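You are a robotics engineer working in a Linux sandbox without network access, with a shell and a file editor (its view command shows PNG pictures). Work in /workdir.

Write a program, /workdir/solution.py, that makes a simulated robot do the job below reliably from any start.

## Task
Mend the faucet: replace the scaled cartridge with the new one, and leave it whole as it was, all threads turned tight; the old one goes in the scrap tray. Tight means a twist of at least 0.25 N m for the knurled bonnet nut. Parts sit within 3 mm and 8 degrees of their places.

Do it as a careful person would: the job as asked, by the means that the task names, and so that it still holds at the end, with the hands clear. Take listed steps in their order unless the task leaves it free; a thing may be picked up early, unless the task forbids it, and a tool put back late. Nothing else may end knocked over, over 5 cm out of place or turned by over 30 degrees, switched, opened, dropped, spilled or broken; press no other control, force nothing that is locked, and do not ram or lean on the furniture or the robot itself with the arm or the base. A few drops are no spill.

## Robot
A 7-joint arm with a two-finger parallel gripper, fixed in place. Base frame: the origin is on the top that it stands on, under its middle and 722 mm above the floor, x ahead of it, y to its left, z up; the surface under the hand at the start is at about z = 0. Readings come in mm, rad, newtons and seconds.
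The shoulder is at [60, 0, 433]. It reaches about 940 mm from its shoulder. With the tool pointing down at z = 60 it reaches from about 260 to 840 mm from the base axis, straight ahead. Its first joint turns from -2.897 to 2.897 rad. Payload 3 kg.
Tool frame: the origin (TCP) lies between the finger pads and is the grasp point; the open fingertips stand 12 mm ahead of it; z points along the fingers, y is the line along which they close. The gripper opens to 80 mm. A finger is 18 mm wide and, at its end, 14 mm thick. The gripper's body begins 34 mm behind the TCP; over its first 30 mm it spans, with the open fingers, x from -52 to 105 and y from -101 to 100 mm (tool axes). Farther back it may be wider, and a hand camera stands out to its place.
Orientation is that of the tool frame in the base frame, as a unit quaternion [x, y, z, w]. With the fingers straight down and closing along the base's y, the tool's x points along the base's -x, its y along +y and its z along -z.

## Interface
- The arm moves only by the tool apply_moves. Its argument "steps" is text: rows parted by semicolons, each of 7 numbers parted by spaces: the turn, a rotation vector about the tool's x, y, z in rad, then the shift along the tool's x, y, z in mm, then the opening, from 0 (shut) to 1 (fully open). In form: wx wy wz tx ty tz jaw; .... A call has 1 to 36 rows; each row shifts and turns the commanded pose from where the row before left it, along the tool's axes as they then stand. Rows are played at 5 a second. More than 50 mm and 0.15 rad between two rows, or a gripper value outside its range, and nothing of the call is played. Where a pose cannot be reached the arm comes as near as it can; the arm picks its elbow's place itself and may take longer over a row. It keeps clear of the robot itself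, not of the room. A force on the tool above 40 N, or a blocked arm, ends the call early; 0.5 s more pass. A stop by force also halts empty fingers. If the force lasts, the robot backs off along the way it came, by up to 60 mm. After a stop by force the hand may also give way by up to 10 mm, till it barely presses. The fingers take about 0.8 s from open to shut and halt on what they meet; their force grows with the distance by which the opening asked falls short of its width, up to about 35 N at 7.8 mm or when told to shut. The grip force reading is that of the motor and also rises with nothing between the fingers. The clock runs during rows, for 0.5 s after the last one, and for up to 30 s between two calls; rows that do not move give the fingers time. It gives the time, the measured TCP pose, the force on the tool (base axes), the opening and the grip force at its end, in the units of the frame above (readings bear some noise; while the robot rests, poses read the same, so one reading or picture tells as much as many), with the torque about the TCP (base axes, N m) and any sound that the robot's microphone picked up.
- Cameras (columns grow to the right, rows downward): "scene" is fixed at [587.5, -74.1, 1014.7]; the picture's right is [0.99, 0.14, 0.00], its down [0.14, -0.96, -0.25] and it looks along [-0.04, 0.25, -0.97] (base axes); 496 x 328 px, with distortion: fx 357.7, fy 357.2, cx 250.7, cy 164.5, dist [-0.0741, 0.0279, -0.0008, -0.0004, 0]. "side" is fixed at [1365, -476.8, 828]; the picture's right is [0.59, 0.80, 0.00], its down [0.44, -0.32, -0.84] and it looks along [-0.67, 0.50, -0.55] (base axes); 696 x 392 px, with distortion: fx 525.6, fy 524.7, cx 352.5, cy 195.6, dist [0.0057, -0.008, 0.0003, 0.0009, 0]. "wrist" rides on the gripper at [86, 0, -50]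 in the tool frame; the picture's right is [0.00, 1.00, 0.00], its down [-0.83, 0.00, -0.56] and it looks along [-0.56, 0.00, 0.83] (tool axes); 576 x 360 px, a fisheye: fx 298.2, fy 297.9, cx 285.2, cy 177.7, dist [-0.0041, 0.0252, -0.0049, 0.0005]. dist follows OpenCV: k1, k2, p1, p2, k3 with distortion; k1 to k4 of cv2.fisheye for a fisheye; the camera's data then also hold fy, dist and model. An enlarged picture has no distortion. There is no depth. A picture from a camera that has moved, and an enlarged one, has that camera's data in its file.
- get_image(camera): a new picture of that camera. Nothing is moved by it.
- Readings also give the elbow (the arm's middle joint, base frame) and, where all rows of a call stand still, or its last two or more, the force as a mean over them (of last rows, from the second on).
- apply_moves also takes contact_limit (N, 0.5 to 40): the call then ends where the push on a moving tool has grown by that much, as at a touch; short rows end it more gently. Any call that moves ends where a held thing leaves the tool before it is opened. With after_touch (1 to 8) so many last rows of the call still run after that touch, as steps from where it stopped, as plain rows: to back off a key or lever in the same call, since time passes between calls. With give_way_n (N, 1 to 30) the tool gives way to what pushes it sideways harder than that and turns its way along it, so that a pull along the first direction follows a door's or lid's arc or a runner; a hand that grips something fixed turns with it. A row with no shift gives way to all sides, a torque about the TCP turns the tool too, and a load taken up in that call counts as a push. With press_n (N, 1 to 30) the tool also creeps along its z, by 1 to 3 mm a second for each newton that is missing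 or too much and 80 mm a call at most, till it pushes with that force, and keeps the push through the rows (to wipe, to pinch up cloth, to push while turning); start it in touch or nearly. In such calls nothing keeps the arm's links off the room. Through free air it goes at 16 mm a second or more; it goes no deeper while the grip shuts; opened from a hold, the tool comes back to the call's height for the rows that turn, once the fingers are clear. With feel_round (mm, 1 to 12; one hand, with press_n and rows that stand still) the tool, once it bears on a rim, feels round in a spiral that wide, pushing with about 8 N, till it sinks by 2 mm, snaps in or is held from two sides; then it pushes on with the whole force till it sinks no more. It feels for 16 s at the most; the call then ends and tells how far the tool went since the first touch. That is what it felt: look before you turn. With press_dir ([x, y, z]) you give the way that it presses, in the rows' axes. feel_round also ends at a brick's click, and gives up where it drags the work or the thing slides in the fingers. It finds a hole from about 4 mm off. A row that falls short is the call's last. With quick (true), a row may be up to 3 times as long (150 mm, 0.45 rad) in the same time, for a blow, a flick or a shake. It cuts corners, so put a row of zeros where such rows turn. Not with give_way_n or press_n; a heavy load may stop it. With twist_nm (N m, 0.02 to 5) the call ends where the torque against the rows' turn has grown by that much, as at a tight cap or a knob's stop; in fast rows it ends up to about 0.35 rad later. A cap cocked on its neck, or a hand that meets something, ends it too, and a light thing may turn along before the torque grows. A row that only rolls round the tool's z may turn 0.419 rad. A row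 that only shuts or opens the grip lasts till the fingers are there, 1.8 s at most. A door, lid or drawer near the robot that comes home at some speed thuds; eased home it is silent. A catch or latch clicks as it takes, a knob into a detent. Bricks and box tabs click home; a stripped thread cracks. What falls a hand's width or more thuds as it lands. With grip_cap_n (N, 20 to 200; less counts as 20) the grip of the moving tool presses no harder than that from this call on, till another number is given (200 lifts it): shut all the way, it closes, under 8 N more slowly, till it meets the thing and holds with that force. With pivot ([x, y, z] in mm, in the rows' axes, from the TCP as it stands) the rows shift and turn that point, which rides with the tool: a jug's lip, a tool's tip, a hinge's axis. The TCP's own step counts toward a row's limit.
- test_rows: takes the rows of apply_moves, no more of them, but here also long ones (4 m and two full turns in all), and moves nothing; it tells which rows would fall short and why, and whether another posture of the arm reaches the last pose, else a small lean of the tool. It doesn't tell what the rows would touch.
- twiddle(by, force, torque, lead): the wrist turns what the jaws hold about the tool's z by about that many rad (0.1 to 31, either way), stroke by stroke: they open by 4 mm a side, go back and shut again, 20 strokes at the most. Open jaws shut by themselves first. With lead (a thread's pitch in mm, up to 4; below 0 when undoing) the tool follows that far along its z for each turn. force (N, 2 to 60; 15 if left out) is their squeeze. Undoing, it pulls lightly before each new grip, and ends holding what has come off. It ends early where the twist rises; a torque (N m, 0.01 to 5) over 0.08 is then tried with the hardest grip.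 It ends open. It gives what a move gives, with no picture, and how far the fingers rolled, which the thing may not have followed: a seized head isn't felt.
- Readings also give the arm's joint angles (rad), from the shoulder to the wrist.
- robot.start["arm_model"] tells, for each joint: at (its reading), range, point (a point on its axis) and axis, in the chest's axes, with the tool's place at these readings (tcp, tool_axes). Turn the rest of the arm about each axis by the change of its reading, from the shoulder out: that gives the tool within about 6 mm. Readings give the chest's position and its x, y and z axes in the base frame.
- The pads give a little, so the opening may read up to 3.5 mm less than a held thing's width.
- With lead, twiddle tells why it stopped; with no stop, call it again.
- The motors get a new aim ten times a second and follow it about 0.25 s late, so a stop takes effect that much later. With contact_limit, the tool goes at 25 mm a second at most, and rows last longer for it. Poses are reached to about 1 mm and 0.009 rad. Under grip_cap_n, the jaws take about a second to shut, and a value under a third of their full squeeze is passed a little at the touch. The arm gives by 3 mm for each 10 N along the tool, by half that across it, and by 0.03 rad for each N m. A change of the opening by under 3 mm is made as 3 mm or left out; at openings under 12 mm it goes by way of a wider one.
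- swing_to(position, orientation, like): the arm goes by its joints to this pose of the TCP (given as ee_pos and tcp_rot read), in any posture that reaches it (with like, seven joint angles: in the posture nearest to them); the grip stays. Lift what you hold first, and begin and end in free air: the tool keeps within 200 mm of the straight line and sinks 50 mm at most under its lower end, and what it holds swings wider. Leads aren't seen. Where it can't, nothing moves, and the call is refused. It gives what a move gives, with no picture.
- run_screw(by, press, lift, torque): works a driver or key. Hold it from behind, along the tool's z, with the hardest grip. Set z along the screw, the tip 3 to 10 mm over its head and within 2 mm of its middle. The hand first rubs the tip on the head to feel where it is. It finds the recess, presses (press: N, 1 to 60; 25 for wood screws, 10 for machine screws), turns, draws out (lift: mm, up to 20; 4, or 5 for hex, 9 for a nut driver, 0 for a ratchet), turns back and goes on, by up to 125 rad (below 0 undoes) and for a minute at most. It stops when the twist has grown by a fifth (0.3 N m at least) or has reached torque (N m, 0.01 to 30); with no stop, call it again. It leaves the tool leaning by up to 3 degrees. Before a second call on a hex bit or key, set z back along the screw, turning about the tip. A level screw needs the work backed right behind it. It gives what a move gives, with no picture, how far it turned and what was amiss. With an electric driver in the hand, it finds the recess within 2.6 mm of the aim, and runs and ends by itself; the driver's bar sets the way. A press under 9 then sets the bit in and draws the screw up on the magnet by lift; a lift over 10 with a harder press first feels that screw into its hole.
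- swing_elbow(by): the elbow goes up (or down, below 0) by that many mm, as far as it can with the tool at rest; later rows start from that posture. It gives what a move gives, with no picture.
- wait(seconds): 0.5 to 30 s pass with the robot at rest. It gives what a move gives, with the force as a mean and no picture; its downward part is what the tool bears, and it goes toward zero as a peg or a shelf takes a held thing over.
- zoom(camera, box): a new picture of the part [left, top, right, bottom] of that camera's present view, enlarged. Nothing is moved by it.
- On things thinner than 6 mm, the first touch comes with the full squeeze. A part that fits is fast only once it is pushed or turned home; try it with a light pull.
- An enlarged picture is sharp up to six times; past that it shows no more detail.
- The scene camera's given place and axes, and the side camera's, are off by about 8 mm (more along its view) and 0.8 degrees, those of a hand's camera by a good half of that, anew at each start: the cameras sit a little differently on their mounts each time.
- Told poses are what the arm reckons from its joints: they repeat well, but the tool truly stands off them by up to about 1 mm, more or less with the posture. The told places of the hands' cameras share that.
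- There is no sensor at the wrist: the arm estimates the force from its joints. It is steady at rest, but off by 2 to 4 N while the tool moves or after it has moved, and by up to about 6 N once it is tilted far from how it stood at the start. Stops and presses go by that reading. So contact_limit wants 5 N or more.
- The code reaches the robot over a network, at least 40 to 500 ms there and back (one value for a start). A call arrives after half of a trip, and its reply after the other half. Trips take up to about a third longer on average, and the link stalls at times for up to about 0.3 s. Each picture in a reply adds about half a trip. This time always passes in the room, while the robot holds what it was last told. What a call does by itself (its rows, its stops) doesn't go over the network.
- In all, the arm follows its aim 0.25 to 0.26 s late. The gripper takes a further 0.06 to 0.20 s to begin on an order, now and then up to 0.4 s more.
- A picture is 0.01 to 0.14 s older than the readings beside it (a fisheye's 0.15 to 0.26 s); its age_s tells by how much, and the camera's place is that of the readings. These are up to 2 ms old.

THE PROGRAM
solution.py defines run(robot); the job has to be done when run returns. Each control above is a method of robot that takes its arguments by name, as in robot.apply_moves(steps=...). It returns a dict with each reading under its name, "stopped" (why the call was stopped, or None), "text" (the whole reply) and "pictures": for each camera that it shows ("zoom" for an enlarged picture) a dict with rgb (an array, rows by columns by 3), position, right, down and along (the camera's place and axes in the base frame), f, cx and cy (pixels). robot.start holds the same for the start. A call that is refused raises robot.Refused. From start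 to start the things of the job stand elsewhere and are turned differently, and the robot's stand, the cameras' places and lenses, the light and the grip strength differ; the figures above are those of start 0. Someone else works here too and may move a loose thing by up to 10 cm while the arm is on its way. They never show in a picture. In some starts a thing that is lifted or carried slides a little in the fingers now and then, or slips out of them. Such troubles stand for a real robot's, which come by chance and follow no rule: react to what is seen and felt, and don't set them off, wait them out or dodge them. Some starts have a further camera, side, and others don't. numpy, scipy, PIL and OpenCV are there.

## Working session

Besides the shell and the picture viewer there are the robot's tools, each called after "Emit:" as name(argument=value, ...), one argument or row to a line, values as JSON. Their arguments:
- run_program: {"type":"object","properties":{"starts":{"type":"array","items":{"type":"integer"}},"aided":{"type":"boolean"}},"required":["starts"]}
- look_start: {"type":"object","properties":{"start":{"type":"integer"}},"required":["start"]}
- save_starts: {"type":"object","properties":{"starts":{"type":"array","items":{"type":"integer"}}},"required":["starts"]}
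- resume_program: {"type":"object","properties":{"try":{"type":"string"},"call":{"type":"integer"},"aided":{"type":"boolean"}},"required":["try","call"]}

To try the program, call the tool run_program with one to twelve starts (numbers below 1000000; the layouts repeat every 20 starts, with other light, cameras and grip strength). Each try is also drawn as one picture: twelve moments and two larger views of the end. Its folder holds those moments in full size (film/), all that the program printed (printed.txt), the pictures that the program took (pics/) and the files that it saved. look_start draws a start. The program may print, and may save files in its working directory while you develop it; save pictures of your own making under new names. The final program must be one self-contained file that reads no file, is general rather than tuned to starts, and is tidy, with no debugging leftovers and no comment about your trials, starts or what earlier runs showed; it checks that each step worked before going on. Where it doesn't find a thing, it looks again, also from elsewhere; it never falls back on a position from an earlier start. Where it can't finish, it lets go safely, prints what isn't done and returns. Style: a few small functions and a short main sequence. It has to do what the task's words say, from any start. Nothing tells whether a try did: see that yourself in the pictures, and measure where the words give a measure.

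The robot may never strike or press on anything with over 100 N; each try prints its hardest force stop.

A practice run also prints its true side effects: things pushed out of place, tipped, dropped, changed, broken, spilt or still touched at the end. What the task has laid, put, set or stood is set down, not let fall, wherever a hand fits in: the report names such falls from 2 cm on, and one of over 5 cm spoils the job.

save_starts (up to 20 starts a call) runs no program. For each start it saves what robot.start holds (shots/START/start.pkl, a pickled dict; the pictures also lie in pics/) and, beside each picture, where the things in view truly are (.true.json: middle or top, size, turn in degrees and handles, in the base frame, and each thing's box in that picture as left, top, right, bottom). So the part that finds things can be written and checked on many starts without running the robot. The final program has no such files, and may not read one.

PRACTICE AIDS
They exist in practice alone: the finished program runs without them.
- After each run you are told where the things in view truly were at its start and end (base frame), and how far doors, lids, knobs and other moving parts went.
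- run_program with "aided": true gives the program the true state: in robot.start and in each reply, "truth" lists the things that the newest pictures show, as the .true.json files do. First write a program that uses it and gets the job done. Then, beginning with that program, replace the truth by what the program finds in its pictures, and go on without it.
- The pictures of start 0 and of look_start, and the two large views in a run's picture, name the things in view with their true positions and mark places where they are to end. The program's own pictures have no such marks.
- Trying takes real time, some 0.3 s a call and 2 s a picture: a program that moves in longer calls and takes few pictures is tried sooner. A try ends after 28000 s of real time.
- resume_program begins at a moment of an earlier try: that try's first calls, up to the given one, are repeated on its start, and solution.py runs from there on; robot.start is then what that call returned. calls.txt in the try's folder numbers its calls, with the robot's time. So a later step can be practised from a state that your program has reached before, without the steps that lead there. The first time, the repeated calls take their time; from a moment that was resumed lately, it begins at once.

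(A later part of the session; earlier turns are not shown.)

```bash
cd /workdir/dev; cat src/5_shop.py src/6_job.py
```

```text
# ---------------------------------------------------------------- the bench and the things on it

MARGIN = 15                                 # kept from everything on the way
ALOFT = 345                                 # above this the hand may swing freely
HOVER = 40                                  # above a grip, where the hand takes its last look
SIGHT = np.array([-0.44, 0.0, 0.9])         # the camera's best line of sight, past the fingers (tool axes)
SURE = 0.4                                  # a fit that is borne out this well is believed
UPRIGHT, UPSIDE_DOWN, ON_SIDE = (0, 0, 0), (0, np.pi, 0), (0, np.pi / 2, 0)

# Where a part may be gripped, best first: a frame in it, its width along that frame's y, and in how many
# directions round that frame's z it is as wide.
ENDWISE, CROSSWISE = (np.pi / 2, 0, 0), (0, 0, np.pi / 2)
LEVER_GRIPS = [(pose(z * UP), 44, 24) for z in (9, 5, 2)] + [
    (pose(14 * UP, turn=ENDWISE), 28, 2), (pose((0, -45, 25), turn=CROSSWISE), 17, 2), (pose((0, -45, 25), turn=ENDWISE), 9, 2)]
NUT_GRIPS = [(pose(9.5 * UP), 52, 12)] + [(pose(yaw=yaw) @ pose((17, 0, 9.5), turn=ENDWISE), 19, 2) for yaw in TWELFTHS[::3]]
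CARTRIDGE_GRIPS = [(pose(z * UP), width, 12) for z, width in ((40, 23.5), (18, 34.5), (43, 23.5), (9, 34.5))] + [
    (pose(32 * UP, turn=ENDWISE), 63, 2)]


def grounded(shape, T, place):
    """A shape turned as by T, its middle over a place and its lowest point on it."""
    return pose(place - carry(T, shape.middle) * (1, 1, 0) - carry(T, shape.corners)[:, 2].min() * UP) @ T


def best(*fits):
    """Of some fits (pose, quality), the one that is borne out best."""
    return max(fits, key=lambda entry: entry[1])


class Thing:
    """A shape, how it may rest and be gripped, and where it was last seen."""

    def __init__(self, name, shape, step, rests=(UPRIGHT,), grips=(), slack=0.0, fine=0.6, sure=SURE):
        self.name, self.shape, self.step, self.grips = name, shape, step, grips
        self.slack, self.fine, self.sure = slack, fine, sure
        yaws = np.linspace(0, 2 * np.pi, int(2.5 * shape.radius / step) + 6, endpoint=False)
        self.attitudes = [grounded(shape, pose(yaw=yaw, turn=rest), np.zeros(3)) for rest in rests for yaw in yaws]
        self.pose, self.known = np.eye(4), False

    def at(self, T):
        self.pose, self.known = T, True

    def middle(self):
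        return carry(self.pose, self.shape.middle)


class Shop:
    """Knows what stands where, looks for things, and moves the hand between them."""

    def __init__(self, robot):
        self.robot, self.arm = robot, Arm(robot)
        self.bench = {camera: bench_hue(data["rgb"]) for camera, data in robot.start["pictures"].items()}
        self.wrist = Picture(robot.start["pictures"]["wrist"], self.bench["wrist"])
        self.lens, self.mount = inv(self.arm.tool) @ self.wrist.told, np.eye(4)
        self.faucet, self.stand = Thing("faucet", FAUCET, 9), Thing("robot's stand", STAND, 99, slack=10)
        self.leaflet = Thing("leaflet", LEAFLET, 15, slack=6, fine=3)
        self.carton = Thing("carton", CARTON, 6, slack=8, fine=2)
        self.tray = Thing("scrap tray", TRAY, 6, slack=2, fine=1.5, sure=0.68)
        self.lever = Thing("lever", LEVER, 3.5, (UPRIGHT, UPSIDE_DOWN, ON_SIDE, (0, -np.pi / 2, 0)), LEVER_GRIPS, sure=0.5)
        self.nut = Thing("bonnet nut", NUT, 3, (UPRIGHT, UPSIDE_DOWN, ON_SIDE), NUT_GRIPS, sure=0.5)
        self.old, self.new = (Thing(name, cartridge(colour), 3, (UPRIGHT, ON_SIDE), CARTRIDGE_GRIPS, sure=0.5)
                              for name, colour in (("scaled cartridge", BROWN), ("new cartridge", BLUE)))
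        self.things = [self.stand, self.leaflet, self.carton, self.tray, self.faucet, self.lever, self.nut, self.old, self.new]
        self.stand.at(np.eye(4))
        self.overviews, self.balked, self.held, self.hold, self.width = [], [], None, np.eye(4), 0.0

    def others(self, *but):
        return [thing for thing in self.things if thing.known and thing not in (*but, self.held)]

    # moving

    def room(self, T, opening, *but, loaded=False):
        """The least gap between the hand at T (and what it holds) and the bench or the known things."""
        bodies = [(HAND, T), (fingers(opening), T)] + [(self.held.shape, T @ inv(self.hold)) for _ in range(loaded)]
        gaps = [carry(at, shape.corners)[:, 2].min() for shape, at in bodies]
        for thing in self.others(*but) if min(gaps) > 0 else ():
            gaps.append(thing.shape.gap(carry(inv(thing.pose), self.arm.forearm(T))).min() - 70)
            gaps += [clearance(*body, thing.shape, thing.pose) - thing.slack for body in bodies]
        return min(gaps)

    def follow(self, way, **options):
        """Follows a way and checks the grip after it; returns why it was stopped, if it was."""
        stopped = self.arm.follow(way, **options)
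        if self.held and (abs(self.arm.reply["width"] - self.width) > 4 or "left the tool" in (stopped or "")):
            raise Mishap(f"the {self.held.name} slipped in the fingers")
        return stopped

    def move(self, goal, step=20, **options):
        return self.follow(between(self.arm.aim, goal, step), **options)

    def route(self, goal, far_round):
        """The lowest way to a pose that keeps clear; the hand changes its lean only well up, where the wrist is bent."""
        way, loaded = self.arm.way(goal, 25, far_round), bool(self.held)
        opening = self.width if loaded else self.arm.opening
        floor = 170 if norm((goal - self.arm.aim)[:3, 2]) > 0.4 else 0
        needed = np.array([next((z for z in np.arange(max(T[2, 3], floor), 450, 8)
                                 if self.room(raised(T, z - T[2, 3]), opening, loaded=loaded) > MARGIN), T[2, 3]) for T in way])
        lifted = np.where(needed > [T[2, 3] for T in way], needed, 0)
        needed = np.max([needed, np.r_[0, lifted[:-1]], np.r_[lifted[1:], 0]], axis=0)
        heights = np.minimum(np.maximum.accumulate(needed), np.maximum.accumulate(needed[::-1])[::-1])
        stops = [way[0]] + [raised(T, z - T[2, 3]) for T, z in zip(way, heights)] + [goal]
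        return way[:1] + [T for a, b in zip(stops, stops[1:]) if not np.allclose(a, b) for T in between(a, b, 30)[1:]]

    def travel(self, goal):
        """Goes to a pose along a route or else, with an empty hand, by a swing high up."""
        if not self.held and min(self.arm.aim[2, 3], goal[2, 3]) > ALOFT and self.arm.swing(goal):
            return
        route = next(filter(self.arm.reaches, (self.route(goal, far_round) for far_round in (False, True))), None)
        if route:
            self.follow(route, still=1)
        elif not self.held:
            self.move(raised(self.arm.aim, max(0, ALOFT - self.arm.aim[2, 3])))
            if self.arm.swing(raised(goal, max(0, ALOFT - goal[2, 3]))):
                self.move(goal, still=1)
        if norm((self.arm.tool - goal)[:3, 3]) > 6 or norm(rotvec(inv(goal) @ self.arm.tool)) > 0.05:
            self.arm.aim = self.arm.tool
            raise self.balk(goal, "the arm did not get where it should")
        self.arm.raise_elbow()

    def balk(self, T, why):
        """A mishap at a pose of the hand, which is not to be tried again in this step."""
        self.balked.append(T)
        return Mishap(why)

    # looking

    def snap(self, point=None, size=0):
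        """A picture from the hand: its whole view, or what lies within `size` of a point, enlarged."""
        if point is None:
            data = self.robot.get_image(camera="wrist")["pictures"]["wrist"]
        else:
            camera, extent = self.arm.tool @ self.lens @ self.mount, np.array(self.wrist.tone.shape[1::-1])
            half = np.clip(self.wrist.data["f"] * size / norm(point - camera[:3, 3]), extent[0] / 12, extent[1] / 2)
            middle = np.clip(self.wrist.project(point, camera), half, extent - half)
            window = np.r_[middle - half, middle + half].astype(int).tolist()
            data = self.robot.zoom(camera="wrist", box=window)["pictures"]["zoom"]
        picture = Picture(data, self.bench["wrist"], self.mount)
        picture.screens = [(fingers(round(self.arm.reply["width"])), self.arm.tool)]
        if self.held:
            picture.screens.append((self.held.shape, self.arm.tool @ inv(self.hold)))
        return picture

    def look(self, point, distance, windings=(), size=None, lean=0.0, at=None):
        """Takes a picture of a point from a distance, with the last joint near one of `windings` or left as it is."""
        self.arm.opening, windings, views = 80.0, windings or [self.arm.winding(self.arm.aim)], []
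        for heading, tip, back in product(TWELFTHS, (0, -0.2, 0.2, -0.45, 0.45), (0, 40, 90, 160)):
            T = hand_pose(np.zeros(3), heading, lean + tip)
            T[:3, 3] = point - T[:3, :3] @ (self.lens[:3, 3] + (distance + back) * SIGHT)
            winding = self.arm.winding(T)
            views.append((np.abs(np.subtract(windings, winding)).min() + 0.02 * winding ** 4 + 2 * abs(tip) + back / 80, T))
        for _, T in sorted(views, key=lambda view: view[0]):
            eye = carry(T, self.lens[:3, 3])
            blocked = any(thing.shape.hides(carry(inv(thing.pose), [point]), carry(inv(thing.pose), eye))[0]
                          and thing.shape.gap(carry(inv(thing.pose), point)) > 3 for thing in self.others(at))
            if not blocked and self.arm.solve(T, 0.22) is not None and self.room(T, 80) > MARGIN:
                with suppress(Mishap):
                    self.travel(T)
                return self.snap(point if size else None, size)
        return None

    def screens(self, thing, picture):
        """What may hide a thing in a picture."""
        return [(other.shape, other.pose) for other in self.others(thing)] + [s for s in picture.screens if s[0] is not thing.shape]

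    def refine(self, thing, starts, pictures, spread=(8, 8, 8, 0.2, 0.2, 0.3), reach=None):
        """The best fit of a thing from several starts, in those pictures that have it in sight."""
        fits = [(thing.pose, 0.0)]
        for start in starts:
            views = [(picture, self.screens(thing, picture)) for picture in pictures]
            views = [(picture, screens) for picture, screens in views if picture.outline(thing.shape, start, screens)[3] > 0.25]
            if views:
                T, quality = fit(thing.shape, start, views, spread, reach or 1.5 * thing.step, thing.fine)
                fits.append((T, quality * (1 if len(views) >= min(2, len(pictures)) else 0.8)))
        return best(*fits)

    def spot(self, thing, pictures, centre, radius):
        """Searches pictures for a thing within a radius of a centre: on the bench, or on the faucet's plate, spout or top."""
        places, spread = grid(centre, radius, thing.step), (15, 15, 3, 0.01, 0.01, 0.15)
        if thing.grips and self.faucet.known:
            local, spread = carry(inv(self.faucet.pose), places), (8, 8, 8, 0.2, 0.2, 0.3)
            plate, body, spout = (solid.gap(local + height * UP) for solid, height in zip(LEDGES, (5, 50, 50)))
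            levels = ((0, plate > -10), (13, (plate < 0) & (body > 12)), (60, (spout < 0) & (body > 9)), (85, body < 0), (105, body < 0))
            places = np.concatenate([places[there] + height * UP for height, there in levels])
        starts = [T for picture in pictures for T in
                  search(thing.shape, thing.attitudes, places, [(picture, self.screens(thing, picture))], thing.step)]
        return self.refine(thing, starts, pictures, spread)

    def puzzle_out(self, part, pictures, ray):
        """Searches two close pictures together for a part that leans or is caught somehow, anywhere along a line of sight."""
        shape, middle = part.shape, part.middle()
        attitudes = [pose(shape.middle[2] * UP, yaw, (0, tilt, 0)) @ pose(yaw=spin) @ pose(-shape.middle)
                     for tilt in np.radians(np.arange(0, 181, 20)) for yaw in TWELFTHS[:12 if np.sin(tilt) > 0.1 else 1]
                     for spin in (np.radians(np.arange(0, 360, 15)) if part is self.lever else [0])]
        places = np.concatenate([grid(middle + ray * (z - middle[2]) / ray[2], 28, 4) + (z - shape.middle[2]) * UP
                                 for z in range(10, 150, 4)])
        starts = search(shape, attitudes, places, [(picture, ()) for picture in pictures], 4, 16)
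        return self.refine(part, starts, pictures)

    def spin_by_lug(self, part, T, pictures):
        """A cartridge's pose, turned about its axis to where the pictures show its red lug."""
        def redness(T):
            outlines = [(picture, picture.outline(part.shape, T, self.screens(part, picture))[0]) for picture in pictures]
            return sum((picture.agrees(part.shape, T, seen[part.shape.colours[seen] == RED]) - 0.3).sum() for picture, seen in outlines)
        return max((T @ pose(yaw=spin) for spin in np.radians(np.arange(0, 360, 6))), key=redness)

    def inspect(self, thing):
        """Finds a thing near where it should be, in close pictures from two sides; returns them if it is there."""
        size, starts = thing.shape.radius + 25, [thing.pose]
        pictures = list(filter(None, [self.look(thing.middle(), 140 + 1.5 * size, (), size, at=thing)]))
        if thing.grips and not thing.known and norm((thing.pose - self.faucet.pose)[:2, 3]) < 80:
            starts += [pose(carry(self.faucet.pose, z * UP), yaw_of(thing.pose)) for z in np.arange(CARTRIDGE_SEAT, 135, 5)]
        thing.known = False
        T, quality = self.refine(thing, starts, pictures)
        if quality < 0.65:
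            T, quality = best((T, quality), self.spot(thing, pictures, thing.middle(), size))
            size += 30
        if quality < 0.7 * SURE:
            return None
        thing.at(T)
        winding, ray = self.arm.winding(self.arm.aim), thing.middle() - pictures[0].pose[:3, 3]
        pictures += filter(None, [self.look(thing.middle(), 140 + 1.5 * size, [winding - 1.6, winding + 1.6], size, at=thing)])
        T, quality = self.refine(thing, starts + [pose(depth * ray / norm(ray)) @ T for depth in (0, -7, 7, -15, 15)], pictures)
        if quality < 0.58 and thing.grips:
            T, quality = best((T, quality), self.puzzle_out(thing, pictures, ray))
        if thing in (self.old, self.new):
            T = self.spin_by_lug(thing, T, pictures)
        T, quality = self.refine(thing, [T], pictures, reach=3)
        if tilt_of(T) < 0.15:
            level, borne = self.refine(thing, [pose(T[:3, 3], yaw_of(T))], pictures, (3, 3, 3, 0.002, 0.002, 0.1), 3)
            T = level if borne > 0.9 * quality else T
        thing.pose, thing.known = T, quality > thing.sure
        return pictures if thing.known else None

    def locate(self, thing):
        """Finds a thing anew, near where it was or by searching the bench around; returns close pictures of it."""
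        last = thing.pose
        if pictures := self.inspect(thing):
            return pictures
        for place in sorted(grid(last[:3, 3], 400, 200), key=lambda place: norm(place - last[:3, 3]))[:9]:
< truncated lines 240-378 >
...           if not way:
                    raise Mishap(f"there is no place for the {part.name}")
                self.set_down(way[1], 20)
            else:
                self.held, part.known = None, False
                self.arm.grip(round(self.width) + 14)
                self.move(raised(self.arm.aim, 2 * HOVER))


# ---------------------------------------------------------------- the job

THREAD, LEAD = 5.0, 1.5                                     # the nut's travel, in all and for each turn
NUT_GRIP, STROKE = 17.0, 4 * np.pi / 3                      # the hand's height on the nut, and its turn between grips
TIGHT = 0.65                                                # N m; well over what is asked for, as the arm feels it roughly


def glimpses(shop):
    """Pictures that may show the faucet, each with the stretch of bench to search: (picture, centre, radius)."""
    for camera, data in sorted(shop.robot.start["pictures"].items()):
        yield Picture(data, shop.bench[camera]), shop.arm.shoulder, 850
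    for swing in (0, 0.7, -0.7, -1.4, 1.4):
        place = shop.arm.shoulder * (1, 1, 0) + carry(pose(yaw=swing), (520, 0, 0))
        picture = shop.look(place, 560, lean=0.2)
        if picture:
            yield picture, place, 350
        yield Picture(shop.robot.get_image(camera="scene")["pictures"]["scene"], shop.bench["scene"]), shop.arm.shoulder, 850


def find_faucet(shop, whole):
    for picture, centre, radius in glimpses(shop):
        T, quality = shop.spot(whole, [picture], centre, radius)
        closer = quality > 0.7 * SURE and shop.look(carry(T, WHOLE.middle), 450, [0], 190, 0.15)
        if closer:
            whole.pose, quality = shop.spot(whole, [closer], carry(T, WHOLE.middle), 80)
            if quality > 0.8 * SURE:
                return closer
    raise Trouble("the faucet is nowhere to be seen")


def calibrate(shop, whole, pictures):
    """How the faucet stands and how the hand's camera truly sits, from several pictures of the faucet."""
    fits = []
    for picture in pictures:
        starts = search(WHOLE, [grounded(WHOLE, whole.pose, 0 * UP)], grid(whole.middle(), 30, 2), [(picture, ())], 2)
        T, quality = shop.refine(whole, starts, [picture], (10, 10, 10, 0.02, 0.02, 0.03), 4)
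        fits += [(picture, T)] * int(quality > 0.8 * SURE)
    if len(fits) < 4:
        raise Mishap("the faucet does not show clearly")
    level, x = pose(whole.pose[:3, 3] * (1, 1, 0), yaw_of(whole.pose)), np.zeros(12)
    spread = np.array([20, 20, 1, 0.002, 0.002, 0.1, 4, 4, 8, 0.008, 0.008, 0.008])

    def sighting(picture, T):
        seen, pixels, normals, _ = picture.outline(WHOLE, T, picture.screens)
        scale = picture.scale(T[:3, 3])
        miss, clear = picture.nearest_edges(pixels, normals, 2 * scale)
        return picture, WHOLE.points[seen], pixels + miss[:, None] * normals, normals / scale, clear * 6 / len(seen) ** 0.5

    def misses(x, sightings):
        rows = [x / spread]
        for picture, points, edges, normals, weights in sightings:
            miss = ((picture.project(carry(nudged(level, x[:6]), points), nudged(picture.told, x[6:])) - edges) * normals).sum(1)
            rows.append(weights * miss / (1 + (miss / 0.7) ** 2) ** 0.25)
        return np.concatenate(rows)

    for _ in range(4):
        x = least_squares(misses, x, x_scale=spread, args=([sighting(*entry) for entry in fits],)).x
        fits = [(picture, picture.pose @ inv(nudged(picture.told, x[6:])) @ nudged(level, x[:6])) for picture, _ in fits]
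    return nudged(level, x[:6]), nudged(np.eye(4), x[6:])


def find_surroundings(shop):
    """Finds the things round the faucet from high above it, and from beside it if one that is needed is missing."""
    centre = shop.faucet.pose[:3, 3]
    for place in [centre, *grid(centre, 250, 250)[[0, 1, 3, 4]]]:
        pictures = list(filter(None, (shop.look(place, 580, [winding], lean=0.3) for winding in (2.1, 0, -2.1))))
        shop.overviews += pictures
        for thing in (shop.leaflet, shop.carton, shop.tray, shop.new):
            if not thing.known:
                thing.pose, quality = shop.spot(thing, pictures, place, 500)
                thing.known = quality > 0.8 * SURE
        if shop.tray.known and shop.new.known:
            return
    raise Trouble("the scrap tray or the new cartridge is nowhere to be seen")


def survey(shop):
    if not shop.faucet.known:
        whole = Thing("faucet", WHOLE, 9)
        pictures = [find_faucet(shop, whole)]
        for far, winding, lean in ((290, -1.5, 0.3), (270, -2.3, -0.1), (270, 0, 0.4), (320, 1.2, -0.1), (270, 2.3, 0.15)):
            pictures.append(shop.look(whole.middle() + 55 * UP, far, [winding], 125, lean))
        T, shop.mount = calibrate(shop, whole, filter(None, pictures))
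        for thing, height in ((shop.faucet, 0), (shop.old, CARTRIDGE_SEAT), (shop.nut, NUT_SEAT), (shop.lever, LEVER_SEAT)):
            thing.at(raised(T, height))
    find_surroundings(shop)


def offset(shop, part):
    """How far a part is from the faucet's axis, and how high."""
    x, y, z = carry(inv(shop.faucet.pose), part.pose[:3, 3])
    return np.hypot(x, y), z


def strokes(shop, angle, pace, **options):
    """Turns the nut by an angle (above 0 does it up) again and again, leaning a little the way it goes.
    After each stroke it yields, with the nut still in the grip, why the stroke was stopped."""
    arm, shop.held = shop.arm, None
    grips = [raised(shop.faucet.pose, NUT_SEAT + NUT_GRIP) @ hand_pose(0 * UP, yaw_of(inv(shop.faucet.pose) @ shop.nut.pose) + spin)
             for spin in TWELFTHS]
    start = min(grips, key=lambda T: abs(arm.winding(T) + angle / 2))
    way = [start @ pose((np.sign(angle) + LEAD * turn / 2 / np.pi) * UP, turn) for turn in np.linspace(0, angle, 12 * pace + 1)]
    for _ in range(14):
        arm.grip(64)
        shop.follow(arm.way(start, 10), still=1)
        arm.settle()
        shop.width = arm.grip(0)
        yield shop.follow([start, *way[1:]], **options)
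    raise Mishap("the bonnet nut turns and turns")


def comes_free(shop):
    """Whether the gripped part follows a light pull."""
    height = shop.arm.tool[2, 3]
    shop.move(raised(shop.arm.aim, 5), 1.3, still=2)
    return shop.arm.tool[2, 3] > height + 3


def unscrew(shop):
    """Turns the gripped nut back till a light pull lifts it."""
    if not comes_free(shop):
        for stopped in strokes(shop, -STROKE, 1):
            if stopped:
                raise Mishap("the bonnet nut does not turn")
            shop.hold = hand_pose((shop.arm.tool[2, 3] - shop.faucet.pose[2, 3] - NUT_SEAT - THREAD) * UP, 0)
            if comes_free(shop):
                break
    shop.held = shop.nut


def pick(shop, part, goals):
    """Takes a part up, first standing it upright where no grip leads to a goal; returns the goal."""
    for _ in range(4):
        shop.locate(part)
        direct = shop.choose(part, goals)
        way = direct or shop.choose(part, shop.parking(part))
        if not way:
            raise Mishap(f"the hand cannot get at the {part.name}")
        goal = way[0]
        shop.take(part, *way[1:])
        away, height = offset(shop, part)
        if part is shop.nut and away < 5 and height < NUT_SEAT + THREAD + 2:
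            unscrew(shop)
            goal = shop.plan(part, shop.hold, shop.width, goals if direct else shop.parking(part))[1]
        shop.lift()
        if direct:
            return goal
        shop.set_down(goal)
        part.known = False
    raise Mishap(f"the {part.name} does not stay upright")


def take_off(shop, part):
    """Takes a part off the faucet and sets it aside."""
    if not part.known:
        shop.locate(part)
    if clearance(part.shape, raised(part.pose, 20), FAUCET, shop.faucet.pose) < 15 or offset(shop, part)[1] > 45:
        shop.set_down(pick(shop, part, shop.parking(part)))


def in_tray(shop):
    """Looks whether the scaled cartridge is down in the tray."""
    old, tray = shop.old, shop.tray
    pictures = shop.locate(old)
    tray.pose, quality = shop.refine(tray, [tray.pose], pictures, (3, 3, 1, 0.005, 0.005, 0.05))
    return quality > SURE and (np.abs(carry(inv(tray.pose), old.middle())) < (48, 33, 26)).all()


def scrap_old(shop):
    shop.locate(shop.tray)
    try:
        goal = pick(shop, shop.old, shop.resting(shop.old, [(0, carry(shop.tray.pose, 4 * UP))]))
    except Mishap:
        if shop.held or not in_tray(shop):
            raise
        return
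    shop.travel(raised(goal @ shop.hold, HOVER))
    shop.confirm(shop.tray)
    shop.set_down(goal)
    if not in_tray(shop):
        raise Mishap("the scaled cartridge is not in the tray")


def line_up(shop, seat, height):
    """Brings the held part over its seat (in the faucet's frame) as one picture of the two shows them."""
    part, arm = shop.held, shop.arm
    shop.travel(raised(shop.faucet.pose @ seat, height) @ shop.hold)
    arm.settle()
    expected = arm.tool @ inv(shop.hold)
    picture = shop.snap(expected[:3, 3] - 10 * UP, 65)
    held, quality = shop.refine(part, [raised(expected, -slide) for slide in (0, 4, 8)], [picture], (1, 1, 4, 0.02, 0.02, 0.1), 3)
    if quality > SURE:
        shop.hold = inv(held) @ arm.tool
    faucet, quality = shop.refine(shop.faucet, [shop.faucet.pose], [picture], (0.5, 0.5, 0.1, 0.001, 0.001, 0.002), 2)
    goal = (faucet if quality > 0.5 * SURE else shop.faucet.pose) @ seat @ shop.hold
    shop.move(raised(goal, height), still=1)
    arm.settle()
    return goal


def fetch(shop, part, height, yaws):
    """Takes a part up by a hold from above that suits a height on the faucet; returns that seat in the faucet's frame."""
    def goals(hold):
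        if hold[2, 2] < -0.88 and hold[2, 3] > part.grips[0][0][2, 3] and norm(hold[:2, 3]) < 6:
            for yaw in yaws:
                yield 0, raised(shop.faucet.pose, height) @ pose(yaw=yaw)

    return inv(shop.faucet.pose) @ pick(shop, part, goals)


def put_on(shop, seat, height):
    """Lowers the held part, from a height, till it rests at a seat on the faucet."""
    for _ in range(3):
        goal = line_up(shop, seat, height)
        shop.move(raised(goal, -5), 2.5, contact_limit=10)
        if shop.arm.tool[2, 3] > goal[2, 3] + 3:
            shop.follow([shop.arm.aim], still=4, press_n=10, feel_round=3, press_dir=(-shop.arm.tool[2, :3]).tolist())
            shop.arm.aim = shop.arm.tool
            shop.move(raised(shop.arm.aim, goal[2, 3] - shop.arm.aim[2, 3] - 4), 2, contact_limit=6)
        if shop.arm.tool[2, 3] < goal[2, 3] + 3:
            return
    raise Mishap(f"the {shop.held.name} does not go on")


def check_seated(shop, part, seat, play, yaw=np.pi):
    """Looks whether a part sits straight on the faucet, within `play` of a height and `yaw` of the spout."""
    pictures = shop.locate(part)
    away, height = offset(shop, part)
    if away > 2 or abs(height - seat) > play or tilt_of(part.pose) > 0.07 or abs(yaw_of(inv(shop.faucet.pose) @ part.pose)) > yaw:
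        raise Mishap(f"the {part.name} does not sit right")
    return pictures


def fit_new(shop):
    put_on(shop, fetch(shop, shop.new, CARTRIDGE_SEAT, [0]), 35)
    shop.let_go()
    check_seated(shop, shop.new, CARTRIDGE_SEAT, 1.8, 0.08)


def stands_twist(shop):
    """Turns the gripped nut on by small steps; whether it stands a steady twist, or forces the fingers apart."""
    arm, firm = shop.arm, 0
    for _ in range(8):
        shop.follow([arm.aim, arm.aim @ pose(yaw=0.06)], still=3)
        firm += arm.reply["torque"][2] > TIGHT or arm.reply["width"] > shop.width + 0.7
        if firm == 2:
            return True
    return False


def screw_on(shop):
    nut, arm = shop.nut, shop.arm
    put_on(shop, fetch(shop, nut, NUT_SEAT + THREAD, TWELFTHS), 49)
    shop.let_go()
    check_seated(shop, nut, NUT_SEAT + THREAD, 2)
    shop.travel(raised(nut.pose, HOVER) @ hand_pose(0 * UP, heading_of(arm.aim) - yaw_of(nut.pose)))
    for stopped in strokes(shop, STROKE, 3, twist_nm=0.35):
        if stopped and stands_twist(shop):
            break
    arm.grip(64)
    shop.move(raised(arm.aim, HOVER), 10)
    nut.at(raised(shop.faucet.pose, NUT_SEAT) @ pose(yaw=heading_of(arm.aim) - yaw_of(shop.faucet.pose)))
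    pictures = check_seated(shop, nut, NUT_SEAT, 1.8)
    shop.new.pose, _ = shop.refine(shop.new, [shop.new.pose], pictures, (0.5, 0.5, 0.5, 0.003, 0.003, 0.1), 2)


def snap_on(shop, seat):
    """Presses the held lever onto the stem, a little harder each time, and lets go; returns whether it snapped home."""
    arm, shop.arm.sounds = shop.arm, ""
    put_on(shop, seat, 26)
    rest = arm.tool
    for depth in (10, 12, 14, 16, 18, 21):
        if "snap" in arm.sounds or shop.move(raised(rest, -depth), 1.5, still=2):
            break
    shop.move(raised(arm.tool, -0.5), 2)
    shop.let_go()
    return "snap" in arm.sounds


def press_lever_on(shop):
    snapped = snap_on(shop, fetch(shop, shop.lever, LEVER_SEAT + 1, [yaw_of(inv(shop.faucet.pose) @ shop.new.pose) / 2]))
    check_seated(shop, shop.lever, LEVER_SEAT, 2.5, 0.11)
    if not snapped:
        raise Mishap("the lever did not snap home")


def free_hand(shop):
    """Empties the hand. A lever that sticks to a finger is put on the stem, which holds it back while the fingers open."""
    try:
        shop.empty_hand()
    except Clinging:
        snap_on(shop, pose((LEVER_SEAT + 1) * UP))


def persist(shop, step, *details, goes=10):
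    """Does a step, and does it again after a mishap."""
    shop.balked = []
    for left in reversed(range(goes)):
        try:
            free_hand(shop)
            return step(shop, *details)
        except Mishap as mishap:
            print(f"Mishap: {mishap}.")
            if not left:
                raise


def withdraw(shop):
    """Sets down anything still held and raises the hand clear."""
    try:
        persist(shop, free_hand, goes=3)
    except Mishap:
        shop.arm.follow(between(shop.arm.aim, raised(shop.arm.aim, -shop.arm.aim[2, 3]), 2), contact_limit=6)
        shop.held = None
        shop.arm.grip(80)
    shop.move(raised(shop.arm.aim, max(0, 260 - shop.arm.aim[2, 3])))


def run(robot):
    shop = Shop(robot)
    steps = [("find the faucet, the tray and the new cartridge", survey),
             ("take the lever off", take_off, shop.lever),
             ("take the bonnet nut off", take_off, shop.nut),
             ("put the scaled cartridge in the tray", scrap_old),
             ("fit the new cartridge", fit_new),
             ("screw the bonnet nut tight", screw_on),
             ("press the lever on", press_lever_on)]
    try:
        while steps:
            persist(shop, *steps[0][1:])
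            steps.pop(0)
        print("The faucet is mended.")
    except (Trouble, robot.Refused) as trouble:
        print(f"Stopped, as {trouble}. Not done: {'; '.join(step[0] for step in steps)}.")
    withdraw(shop)
```

```bash
cd /workdir/dev; sed -n 236,386p src/5_shop.py; cat hooks.py; cat res59.py; cat lg.sh
```

```text
        last = thing.pose
        if pictures := self.inspect(thing):
            return pictures
        for place in sorted(grid(last[:3, 3], 400, 200), key=lambda place: norm(place - last[:3, 3]))[:9]:
            views = list(filter(None, (self.look(place, 450, [winding], 200) for winding in (2.1, 0, -2.1))))
            thing.pose, quality = self.spot(thing, views, place, 200)
            if quality > 0.7 * SURE and (pictures := self.inspect(thing)):
                return pictures
        thing.pose = last
        raise Mishap(f"the {thing.name} is nowhere to be seen")

    def confirm(self, thing):
        """Checks from where the hand is that a thing still stands as it was found."""
        picture = self.snap(thing.middle(), thing.shape.radius + 15)
        T, quality = self.refine(thing, [thing.pose], [picture], (1, 1, 0.3, 0.005, 0.005, 0.02), 5)
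        thing.pose, thing.known = T, quality > thing.sure - 0.12
        if not thing.known:
            raise Mishap(f"the {thing.name} has been moved")

    # gripping

    def effort(self, T):
        return 0.5 * np.arccos(-T[2, 2].clip(-1, 1)) ** 2 + 0.02 * self.arm.winding(T) ** 4

    def access(self, T, opening, *but):
        """The least gap while the hand goes in to T along its fingers and comes straight up; below 0 where it cannot."""
        gap, hover = self.room(T, opening, *but), T @ pose(-HOVER * UP)
        if any(norm((T - B)[:2, 3]) < 45 and norm((T - B)[:3, :3]) < 0.35 for B in self.balked):
            return -1
        if gap < 1 or any(self.arm.solve(P) is None for P in (T, hover, raised(hover, HOVER))):
            return -1
        return min(gap, *(self.room(P, opening, *but) for P in (T @ pose(-HOVER / 2 * UP), hover, raised(T, HOVER / 2), raised(T, HOVER))))

    def holds(self, part):
        """The ways to grip a part where it lies, easiest first: (effort, the hand in the part's frame, width, opening)."""
        level = np.arctan2(part.pose[2, 1], part.pose[2, 0]) if 0.5 < tilt_of(part.pose) < 2.6 else 0
        ways = [(frame @ hand_pose(0 * UP, level * (count > 2) + k * 2 * np.pi / count, pitch), width, rank)
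                for rank, (frame, width, count) in enumerate(part.grips)
                for k in range(count) for pitch in np.radians(np.arange(-170, 181, 10))]
        ways = [(self.effort(part.pose @ G) + abs((part.pose @ G)[2, 1]) + 0.1 * rank + 0.15 * (1 + G[1, 0]), G, width)
                for G, width, rank in ways if (part.pose @ G)[2, 2] < -0.45 and abs((part.pose @ G)[2, 1]) < 0.4]
        for effort, G, width in sorted(ways, key=lambda way: way[0]):
            for back, spare in product((6, 3, 9, 0) if G[2, 2] < -0.85 else (0, 3, 6, 9), (16, 7)):
                hold, opening = G @ pose(-back * UP), int(width + spare)
                if min(clearance(shape, hold, part.shape, np.eye(4)) for shape in (HAND, fingers(int(width) + 4))) > 0.7:
                    gap = self.access(part.pose @ hold, opening, part)
                    if gap > 1:
                        yield effort + 0.2 * (spare < 10) + 0.02 * max(0, 12 - gap), hold, width, opening
                        break

    def plan(self, part, hold, width, goals):
        """The easiest of the goals that the hand can bring a part to with a hold: (effort, pose) or None."""
        ways = sorted(((effort + self.effort(T @ hold), T) for effort, T in goals(hold)), key=lambda way: way[0])
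        return next(((effort, T) for effort, T in ways if self.access(T @ hold, round(width) + 14, part) > 1), None)

    def choose(self, part, goals):
        """The easiest way to grip a part and bring it to one of the goals: (goal, hold, width, opening) or None."""
        least, best = np.inf, None
        for effort, hold, width, opening in self.holds(part):
            if effort > least + 0.3:
                break
            way = self.plan(part, hold, width, goals)
            if way and effort + way[0] < least:
                least, best = effort + way[0], (way[1], hold, width, opening)
        return best

    def take(self, part, hold, width, opening):
        """Grips a part by a hold, after a last look at it."""
        self.arm.opening = opening
        self.travel(part.pose @ hold @ pose(-HOVER * UP))
        self.arm.settle()
        self.confirm(part)
        grip = part.pose @ hold
        self.move(grip @ pose((4 - HOVER) * UP), still=1)
        if self.move(grip, 5, contact_limit=8) and norm((self.arm.tool - grip)[:3, 3]) > 5:
            self.move(grip @ pose(-HOVER * UP), 10)
            raise self.balk(grip, f"the hand met something on its way to the {part.name}")
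        self.width = self.arm.grip(0)
        if abs(self.width - width) > 3.5:
            self.arm.grip(opening)
            self.move(grip @ pose(-HOVER * UP), 10)
            raise self.balk(grip, f"the grip on the {part.name} failed")
        self.held, self.hold = part, inv(part.pose) @ self.arm.tool

    def resting(self, part, spots):
        """Goals that set a part on one of the spots (effort, place), as upright as the hand allows.
        On its side, the lever lies still only with its handle level."""
        def goals(hold):
            leans = wrap(np.arctan2(hold[2, 0], -hold[2, 2]) + np.radians(np.arange(0, 360, 5)))
            for lean in leans[np.abs(leans) < 1.2]:
                T = grounded(part.shape, hand_pose(0 * UP, 0, lean) @ inv(hold), 0 * UP)
                askew = 3 * tilt_of(T) + 4 * abs(T[2, 1]) * (part is self.lever and tilt_of(T) > 0.6)
                if carry(T @ hold, HAND.corners)[:, 2].min() > 1:
                    yield from ((effort + askew, pose(place, heading) @ T) for effort, place in spots for heading in TWELFTHS)
        return goals

    def parking(self, part):
        """Goals on the nearest stretches of bare bench that do not lie beyond the spout."""
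        spots = []
        for place in grid(self.faucet.pose[:3, 3], 360, 30):
            gap = min(thing.shape.gap(carry(inv(thing.pose), place + 10 * UP)) - 3 * thing.slack for thing in self.others(part))
            if gap > part.shape.radius + 25:
                around = grid(place, 90, 15)
                bare = np.any([(sample(p.colours, p.project(around)) == WOOD) & p.shows(p.project(around)) for p in self.overviews], 0)
                stretch = abs(norm((place - self.arm.shoulder)[:2]) - 480)
                x, y, _ = carry(inv(self.faucet.pose), place)
                spots.append((norm((place - part.middle())[:2]) / 200 + (stretch / 180) ** 2 + 8 * (1 - bare.mean()) + (abs(x) < -y), place))
        spots = sorted(spots, key=lambda spot: spot[0])[:4]
        return self.resting(part, [(effort - spots[0][0], place) for effort, place in spots])

    def lift(self):
        """Draws the held part straight up, clear of what it sat on."""
        goal = raised(self.arm.aim, 24)
        for _ in range(3):
            if not self.move(goal, 1.5, still=1) and self.arm.tool[2, 3] > goal[2, 3] - 3:
                return
        raise Mishap(f"the {self.held.name} does not come free")

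    def let_go(self):
        """Opens, draws the fingers back, and feels that the part has stayed behind."""
        part, self.held = self.held, None
        part.at(self.arm.tool @ inv(self.hold))
        self.arm.grip(min(80, round(self.width) + 14))
        self.move(self.arm.aim @ pose(-HOVER * UP), 10)
        if part is self.lever and self.arm.grip(self.width - 8) > self.width - 4:
            self.held, self.width = part, self.arm.grip(0)
            raise Clinging(f"the {part.name} clings to a finger")

    def set_down(self, goal, doubt=0):
        """Carries the held part to a goal and lowers it till it stands; it may hang lower than known by `doubt`."""
        self.travel(raised(goal @ self.hold, MARGIN + 5 + doubt))
        if not self.move(raised(goal @ self.hold, -10), 1.6, contact_limit=6):
            raise Mishap(f"the {self.held.name} met nothing to stand on")
        self.let_go()

    def empty_hand(self):
        """After a mishap: sets down what the fingers still hold, or notes where they lost it."""
        part = self.held
        if part:
            self.width, part.pose = self.arm.grip(0), self.arm.tool @ inv(self.hold)
            if self.width > 4:
                way = self.plan(part, self.hold, self.width, self.parking(part))
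                if not way:
                    raise Mishap(f"there is no place for the {part.name}")
                self.set_down(way[1], 20)
            else:
                self.held, part.known = None, False
                self.arm.grip(round(self.width) + 14)
                self.move(raised(self.arm.aim, 2 * HOVER))




# ======== dev hooks ========
import time as _time, traceback as _tb, builtins as _bi
_log = open('log.txt', 'a'); _S = {}
def _L(*a):
    s = _S.get('shop'); _log.write(('%6.1f ' % s.arm.reply['clock'] if s else '') + 'c%d ' % _S.get('n', 0) + ' '.join(str(x) for x in a) + '\n'); _log.flush()
def _sh(T): return '%s y%.1f t%.1f' % (np.round(T[:3, 3], 1).tolist(), np.degrees(yaw_of(T)), np.degrees(tilt_of(T)))
def _hd(T): return '%s h%.0f l%.0f' % (np.round(T[:3, 3], 1).tolist(), np.degrees(wrap(heading_of(T))), np.degrees(np.arctan2(T[2, 0], -T[2, 2])))
def _wrapm(cls, name, fmt):
    f = getattr(cls, name) if cls else globals()[name]
    def g(*a, **k):
        t = _time.process_time(); r = f(*a, **k); m = fmt(r, *a, **k)
        if m: _L(name, m, '(%.1fs)' % (_time.process_time() - t))
        return r
    setattr(cls, name, g) if cls else globals().__setitem__(name, g)
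_wrapm(Shop, 'refine', lambda r, s, th, st, p, *a, **k: '%s n%d p%d %s q%.2f' % (th.name, len(st), len(p), _sh(r[0]), r[1]))
_wrapm(Shop, 'puzzle_out', lambda r, s, th, *a, **k: th.name)
_wrapm(Shop, 'snap', lambda r, s, *a, **k: None)
_wrapm(Shop, 'take', lambda r, s, th, *a, **k: '%s w%.1f hold %s hand %s' % (th.name, s.width, _hd(s.hold), _hd(s.arm.tool)))
_wrapm(Shop, 'choose', lambda r, s, th, *a, **k: '%s %s' % (th.name, r and 'hold %s hand %s goal %s by %s' % (_hd(r[1]), _hd(th.pose @ r[1]), _sh(r[0]), _hd(r[0] @ r[1]))))
_wrapm(Shop, 'travel', lambda r, s, g: '%s q%s' % (_hd(g), np.round(s.arm.joints, 1).tolist()))
_wrapm(None, 'calibrate', lambda r, s, *a: 'mount %s %s F %s' % (np.round(r[1][:3, 3], 2), np.round(np.degrees(rotvec(r[1])), 2), _sh(r[0])))
_wrapm(None, 'line_up', lambda r, s, *a: 'hold %s goal %s' % (_hd(s.hold), _hd(r)))
_wrapm(None, 'comes_free', lambda r, s, *a, **k: '%s %s w%.1f F%s T%s' % (r, _hd(s.arm.tool), s.arm.reply['width'], s.arm.reply['ft_force'], s.arm.reply['torque']))
_wrapm(None, 'check_seated', lambda r, s, p, *a: '%s %s' % (p.name, [round(float(v), 2) for v in offset(s, p)]))
_init = Shop.__init__
def _ini(self, robot):
    _init(self, robot); _S['shop'] = self
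Shop.__init__ = _ini
_fol = Arm.follow
def _follow(self, way, still=0, **o):
    r = _fol(self, way, still, **o); h = [l for l in self.reply['text'].split('\n') if l.startswith('heard')]
    if r or h or o or still==3 or _S.get('verbose'): _L('  >', o, _hd(self.tool), 'w%.1f' % self.reply['width'], 'F', self.reply['ft_force'], 'T', self.reply['torque'], (r or '')[:110], h)
    return r
Arm.follow = _follow
class _R:
    def __init__(s, r): s.r = r; s.start = r.start; s.Refused = r.Refused
    def __getattr__(s, n):
        f = getattr(s.r, n)
        def g(**k):
            _S['n'] = _S.get('n', 0) + 1; r = f(**k)
            if n == 'twiddle' or (n == 'swing_to' and r['stopped']): _L(n, repr(r.get('fingers rolled')), r['ee_pos'], 'w', r['width'], 'elbow', r['elbow'], np.round(r['joint angles'], 1).tolist(), r['stopped'], [l for l in r['text'].split('\n') if l.startswith(('heard', 'fingers', 'strokes'))])
            if r.get('truth'): _L('    truth', '; '.join('%s %s y%s t%s' % (t['name'][-8:], t.get('centre', t.get('top')), t.get('yaw'), t.get('tilt')) for t in r['truth'] if 'leaf' not in t['name']))
            return r
        return g
def print(*a):
    _L('PRINT', *a); _bi.print(*a)
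_run = run
def run(robot):
    t = _time.time()
    try: _run(_R(robot))
    except Exception: _L(_tb.format_exc()); _bi.print(_tb.format_exc()[-700:])
    _L('end real %.0fs cpu %.0fs' % (_time.time() - t, _time.process_time()))


class Wood:
    colours=np.zeros((9,9),int)
    def project(s,p): return np.ones((len(p),2))*4
    def shows(s,p): return np.ones(len(p),bool)
def _go(robot):
    st=dict(robot.start); st['pictures']={'wrist':robot.get_image(camera='wrist')['pictures']['wrist']}; robot.start=st
    shop=Shop(robot); shop.overviews=[Wood()]; shop.bench['wrist']=bench_hue(cv2.imread('/workdir/runs/036_start59/pics/000_wrist.png')[...,::-1]) if 0 else shop.bench['wrist']
    shop.mount=MOUNT; F=FP
    for thing, height in ((shop.faucet, 0), (shop.old, CARTRIDGE_SEAT), (shop.nut, NUT_SEAT), (shop.lever, LEVER_SEAT)): thing.at(raised(F,height))
    shop.new.at(pose((193,472,0))); shop.tray.at(pose((463,598,0),np.pi/4)); shop.leaflet.at(LEAF)
    shop.held,shop.hold,shop.width,shop.arm.opening=shop.lever,hand_pose((0.1,-0.1,15),-np.pi/2),44.0,0
    global take_off
    real=take_off
    def once(shop,part):
        global take_off
        take_off=real; shop.set_down(shop.plan(part,shop.hold,44,shop.parking(part))[1])
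    take_off=once
    try: take_lever_off(shop)
    except Mishap as m:
        print('M',m); persist(shop,take_lever_off)
    print('done',shop.held)
_run=_go
MOUNT=np.array([[0.9999993907653476, -0.00034824316918283905, 0.001047471063484506, -5.07], [0.0003498881027444325, 0.9999987053763636, -0.0015706125914406281, 0.19], [-0.001046922752297308, 0.0015709781322320931, 0.9999982179886416, 5.91], [0.0, 0.0, 0.0, 1.0]]); FP=np.array([[0.705871570678681, -0.7083398377245288, 0.0, 257.6], [0.7083398377245288, 0.705871570678681, 0.0, 421.5], [0.0, 0.0, 1.0, 0.9], [0.0, 0.0, 0.0, 1.0]]); LEAF=pose((127.000000,638.000000,0),0.907571)
#!/bin/bash
# lg.sh run from to : log between sim times
awk -v a=$2 -v b=$3 '$1+0>=a && $1+0<=b' /workdir/runs/$1/log.txt | sed -e 's/stopped in row/STOP/; s/the force on the tool changed by as much as was asked.*\[/touch [/; s/; the commanded pose.*\[/ [/; s/ ([0-9.]*s)$//; s/, .press_dir.: \[[^]]*\]//' | cut -c1-${4:-200}
```

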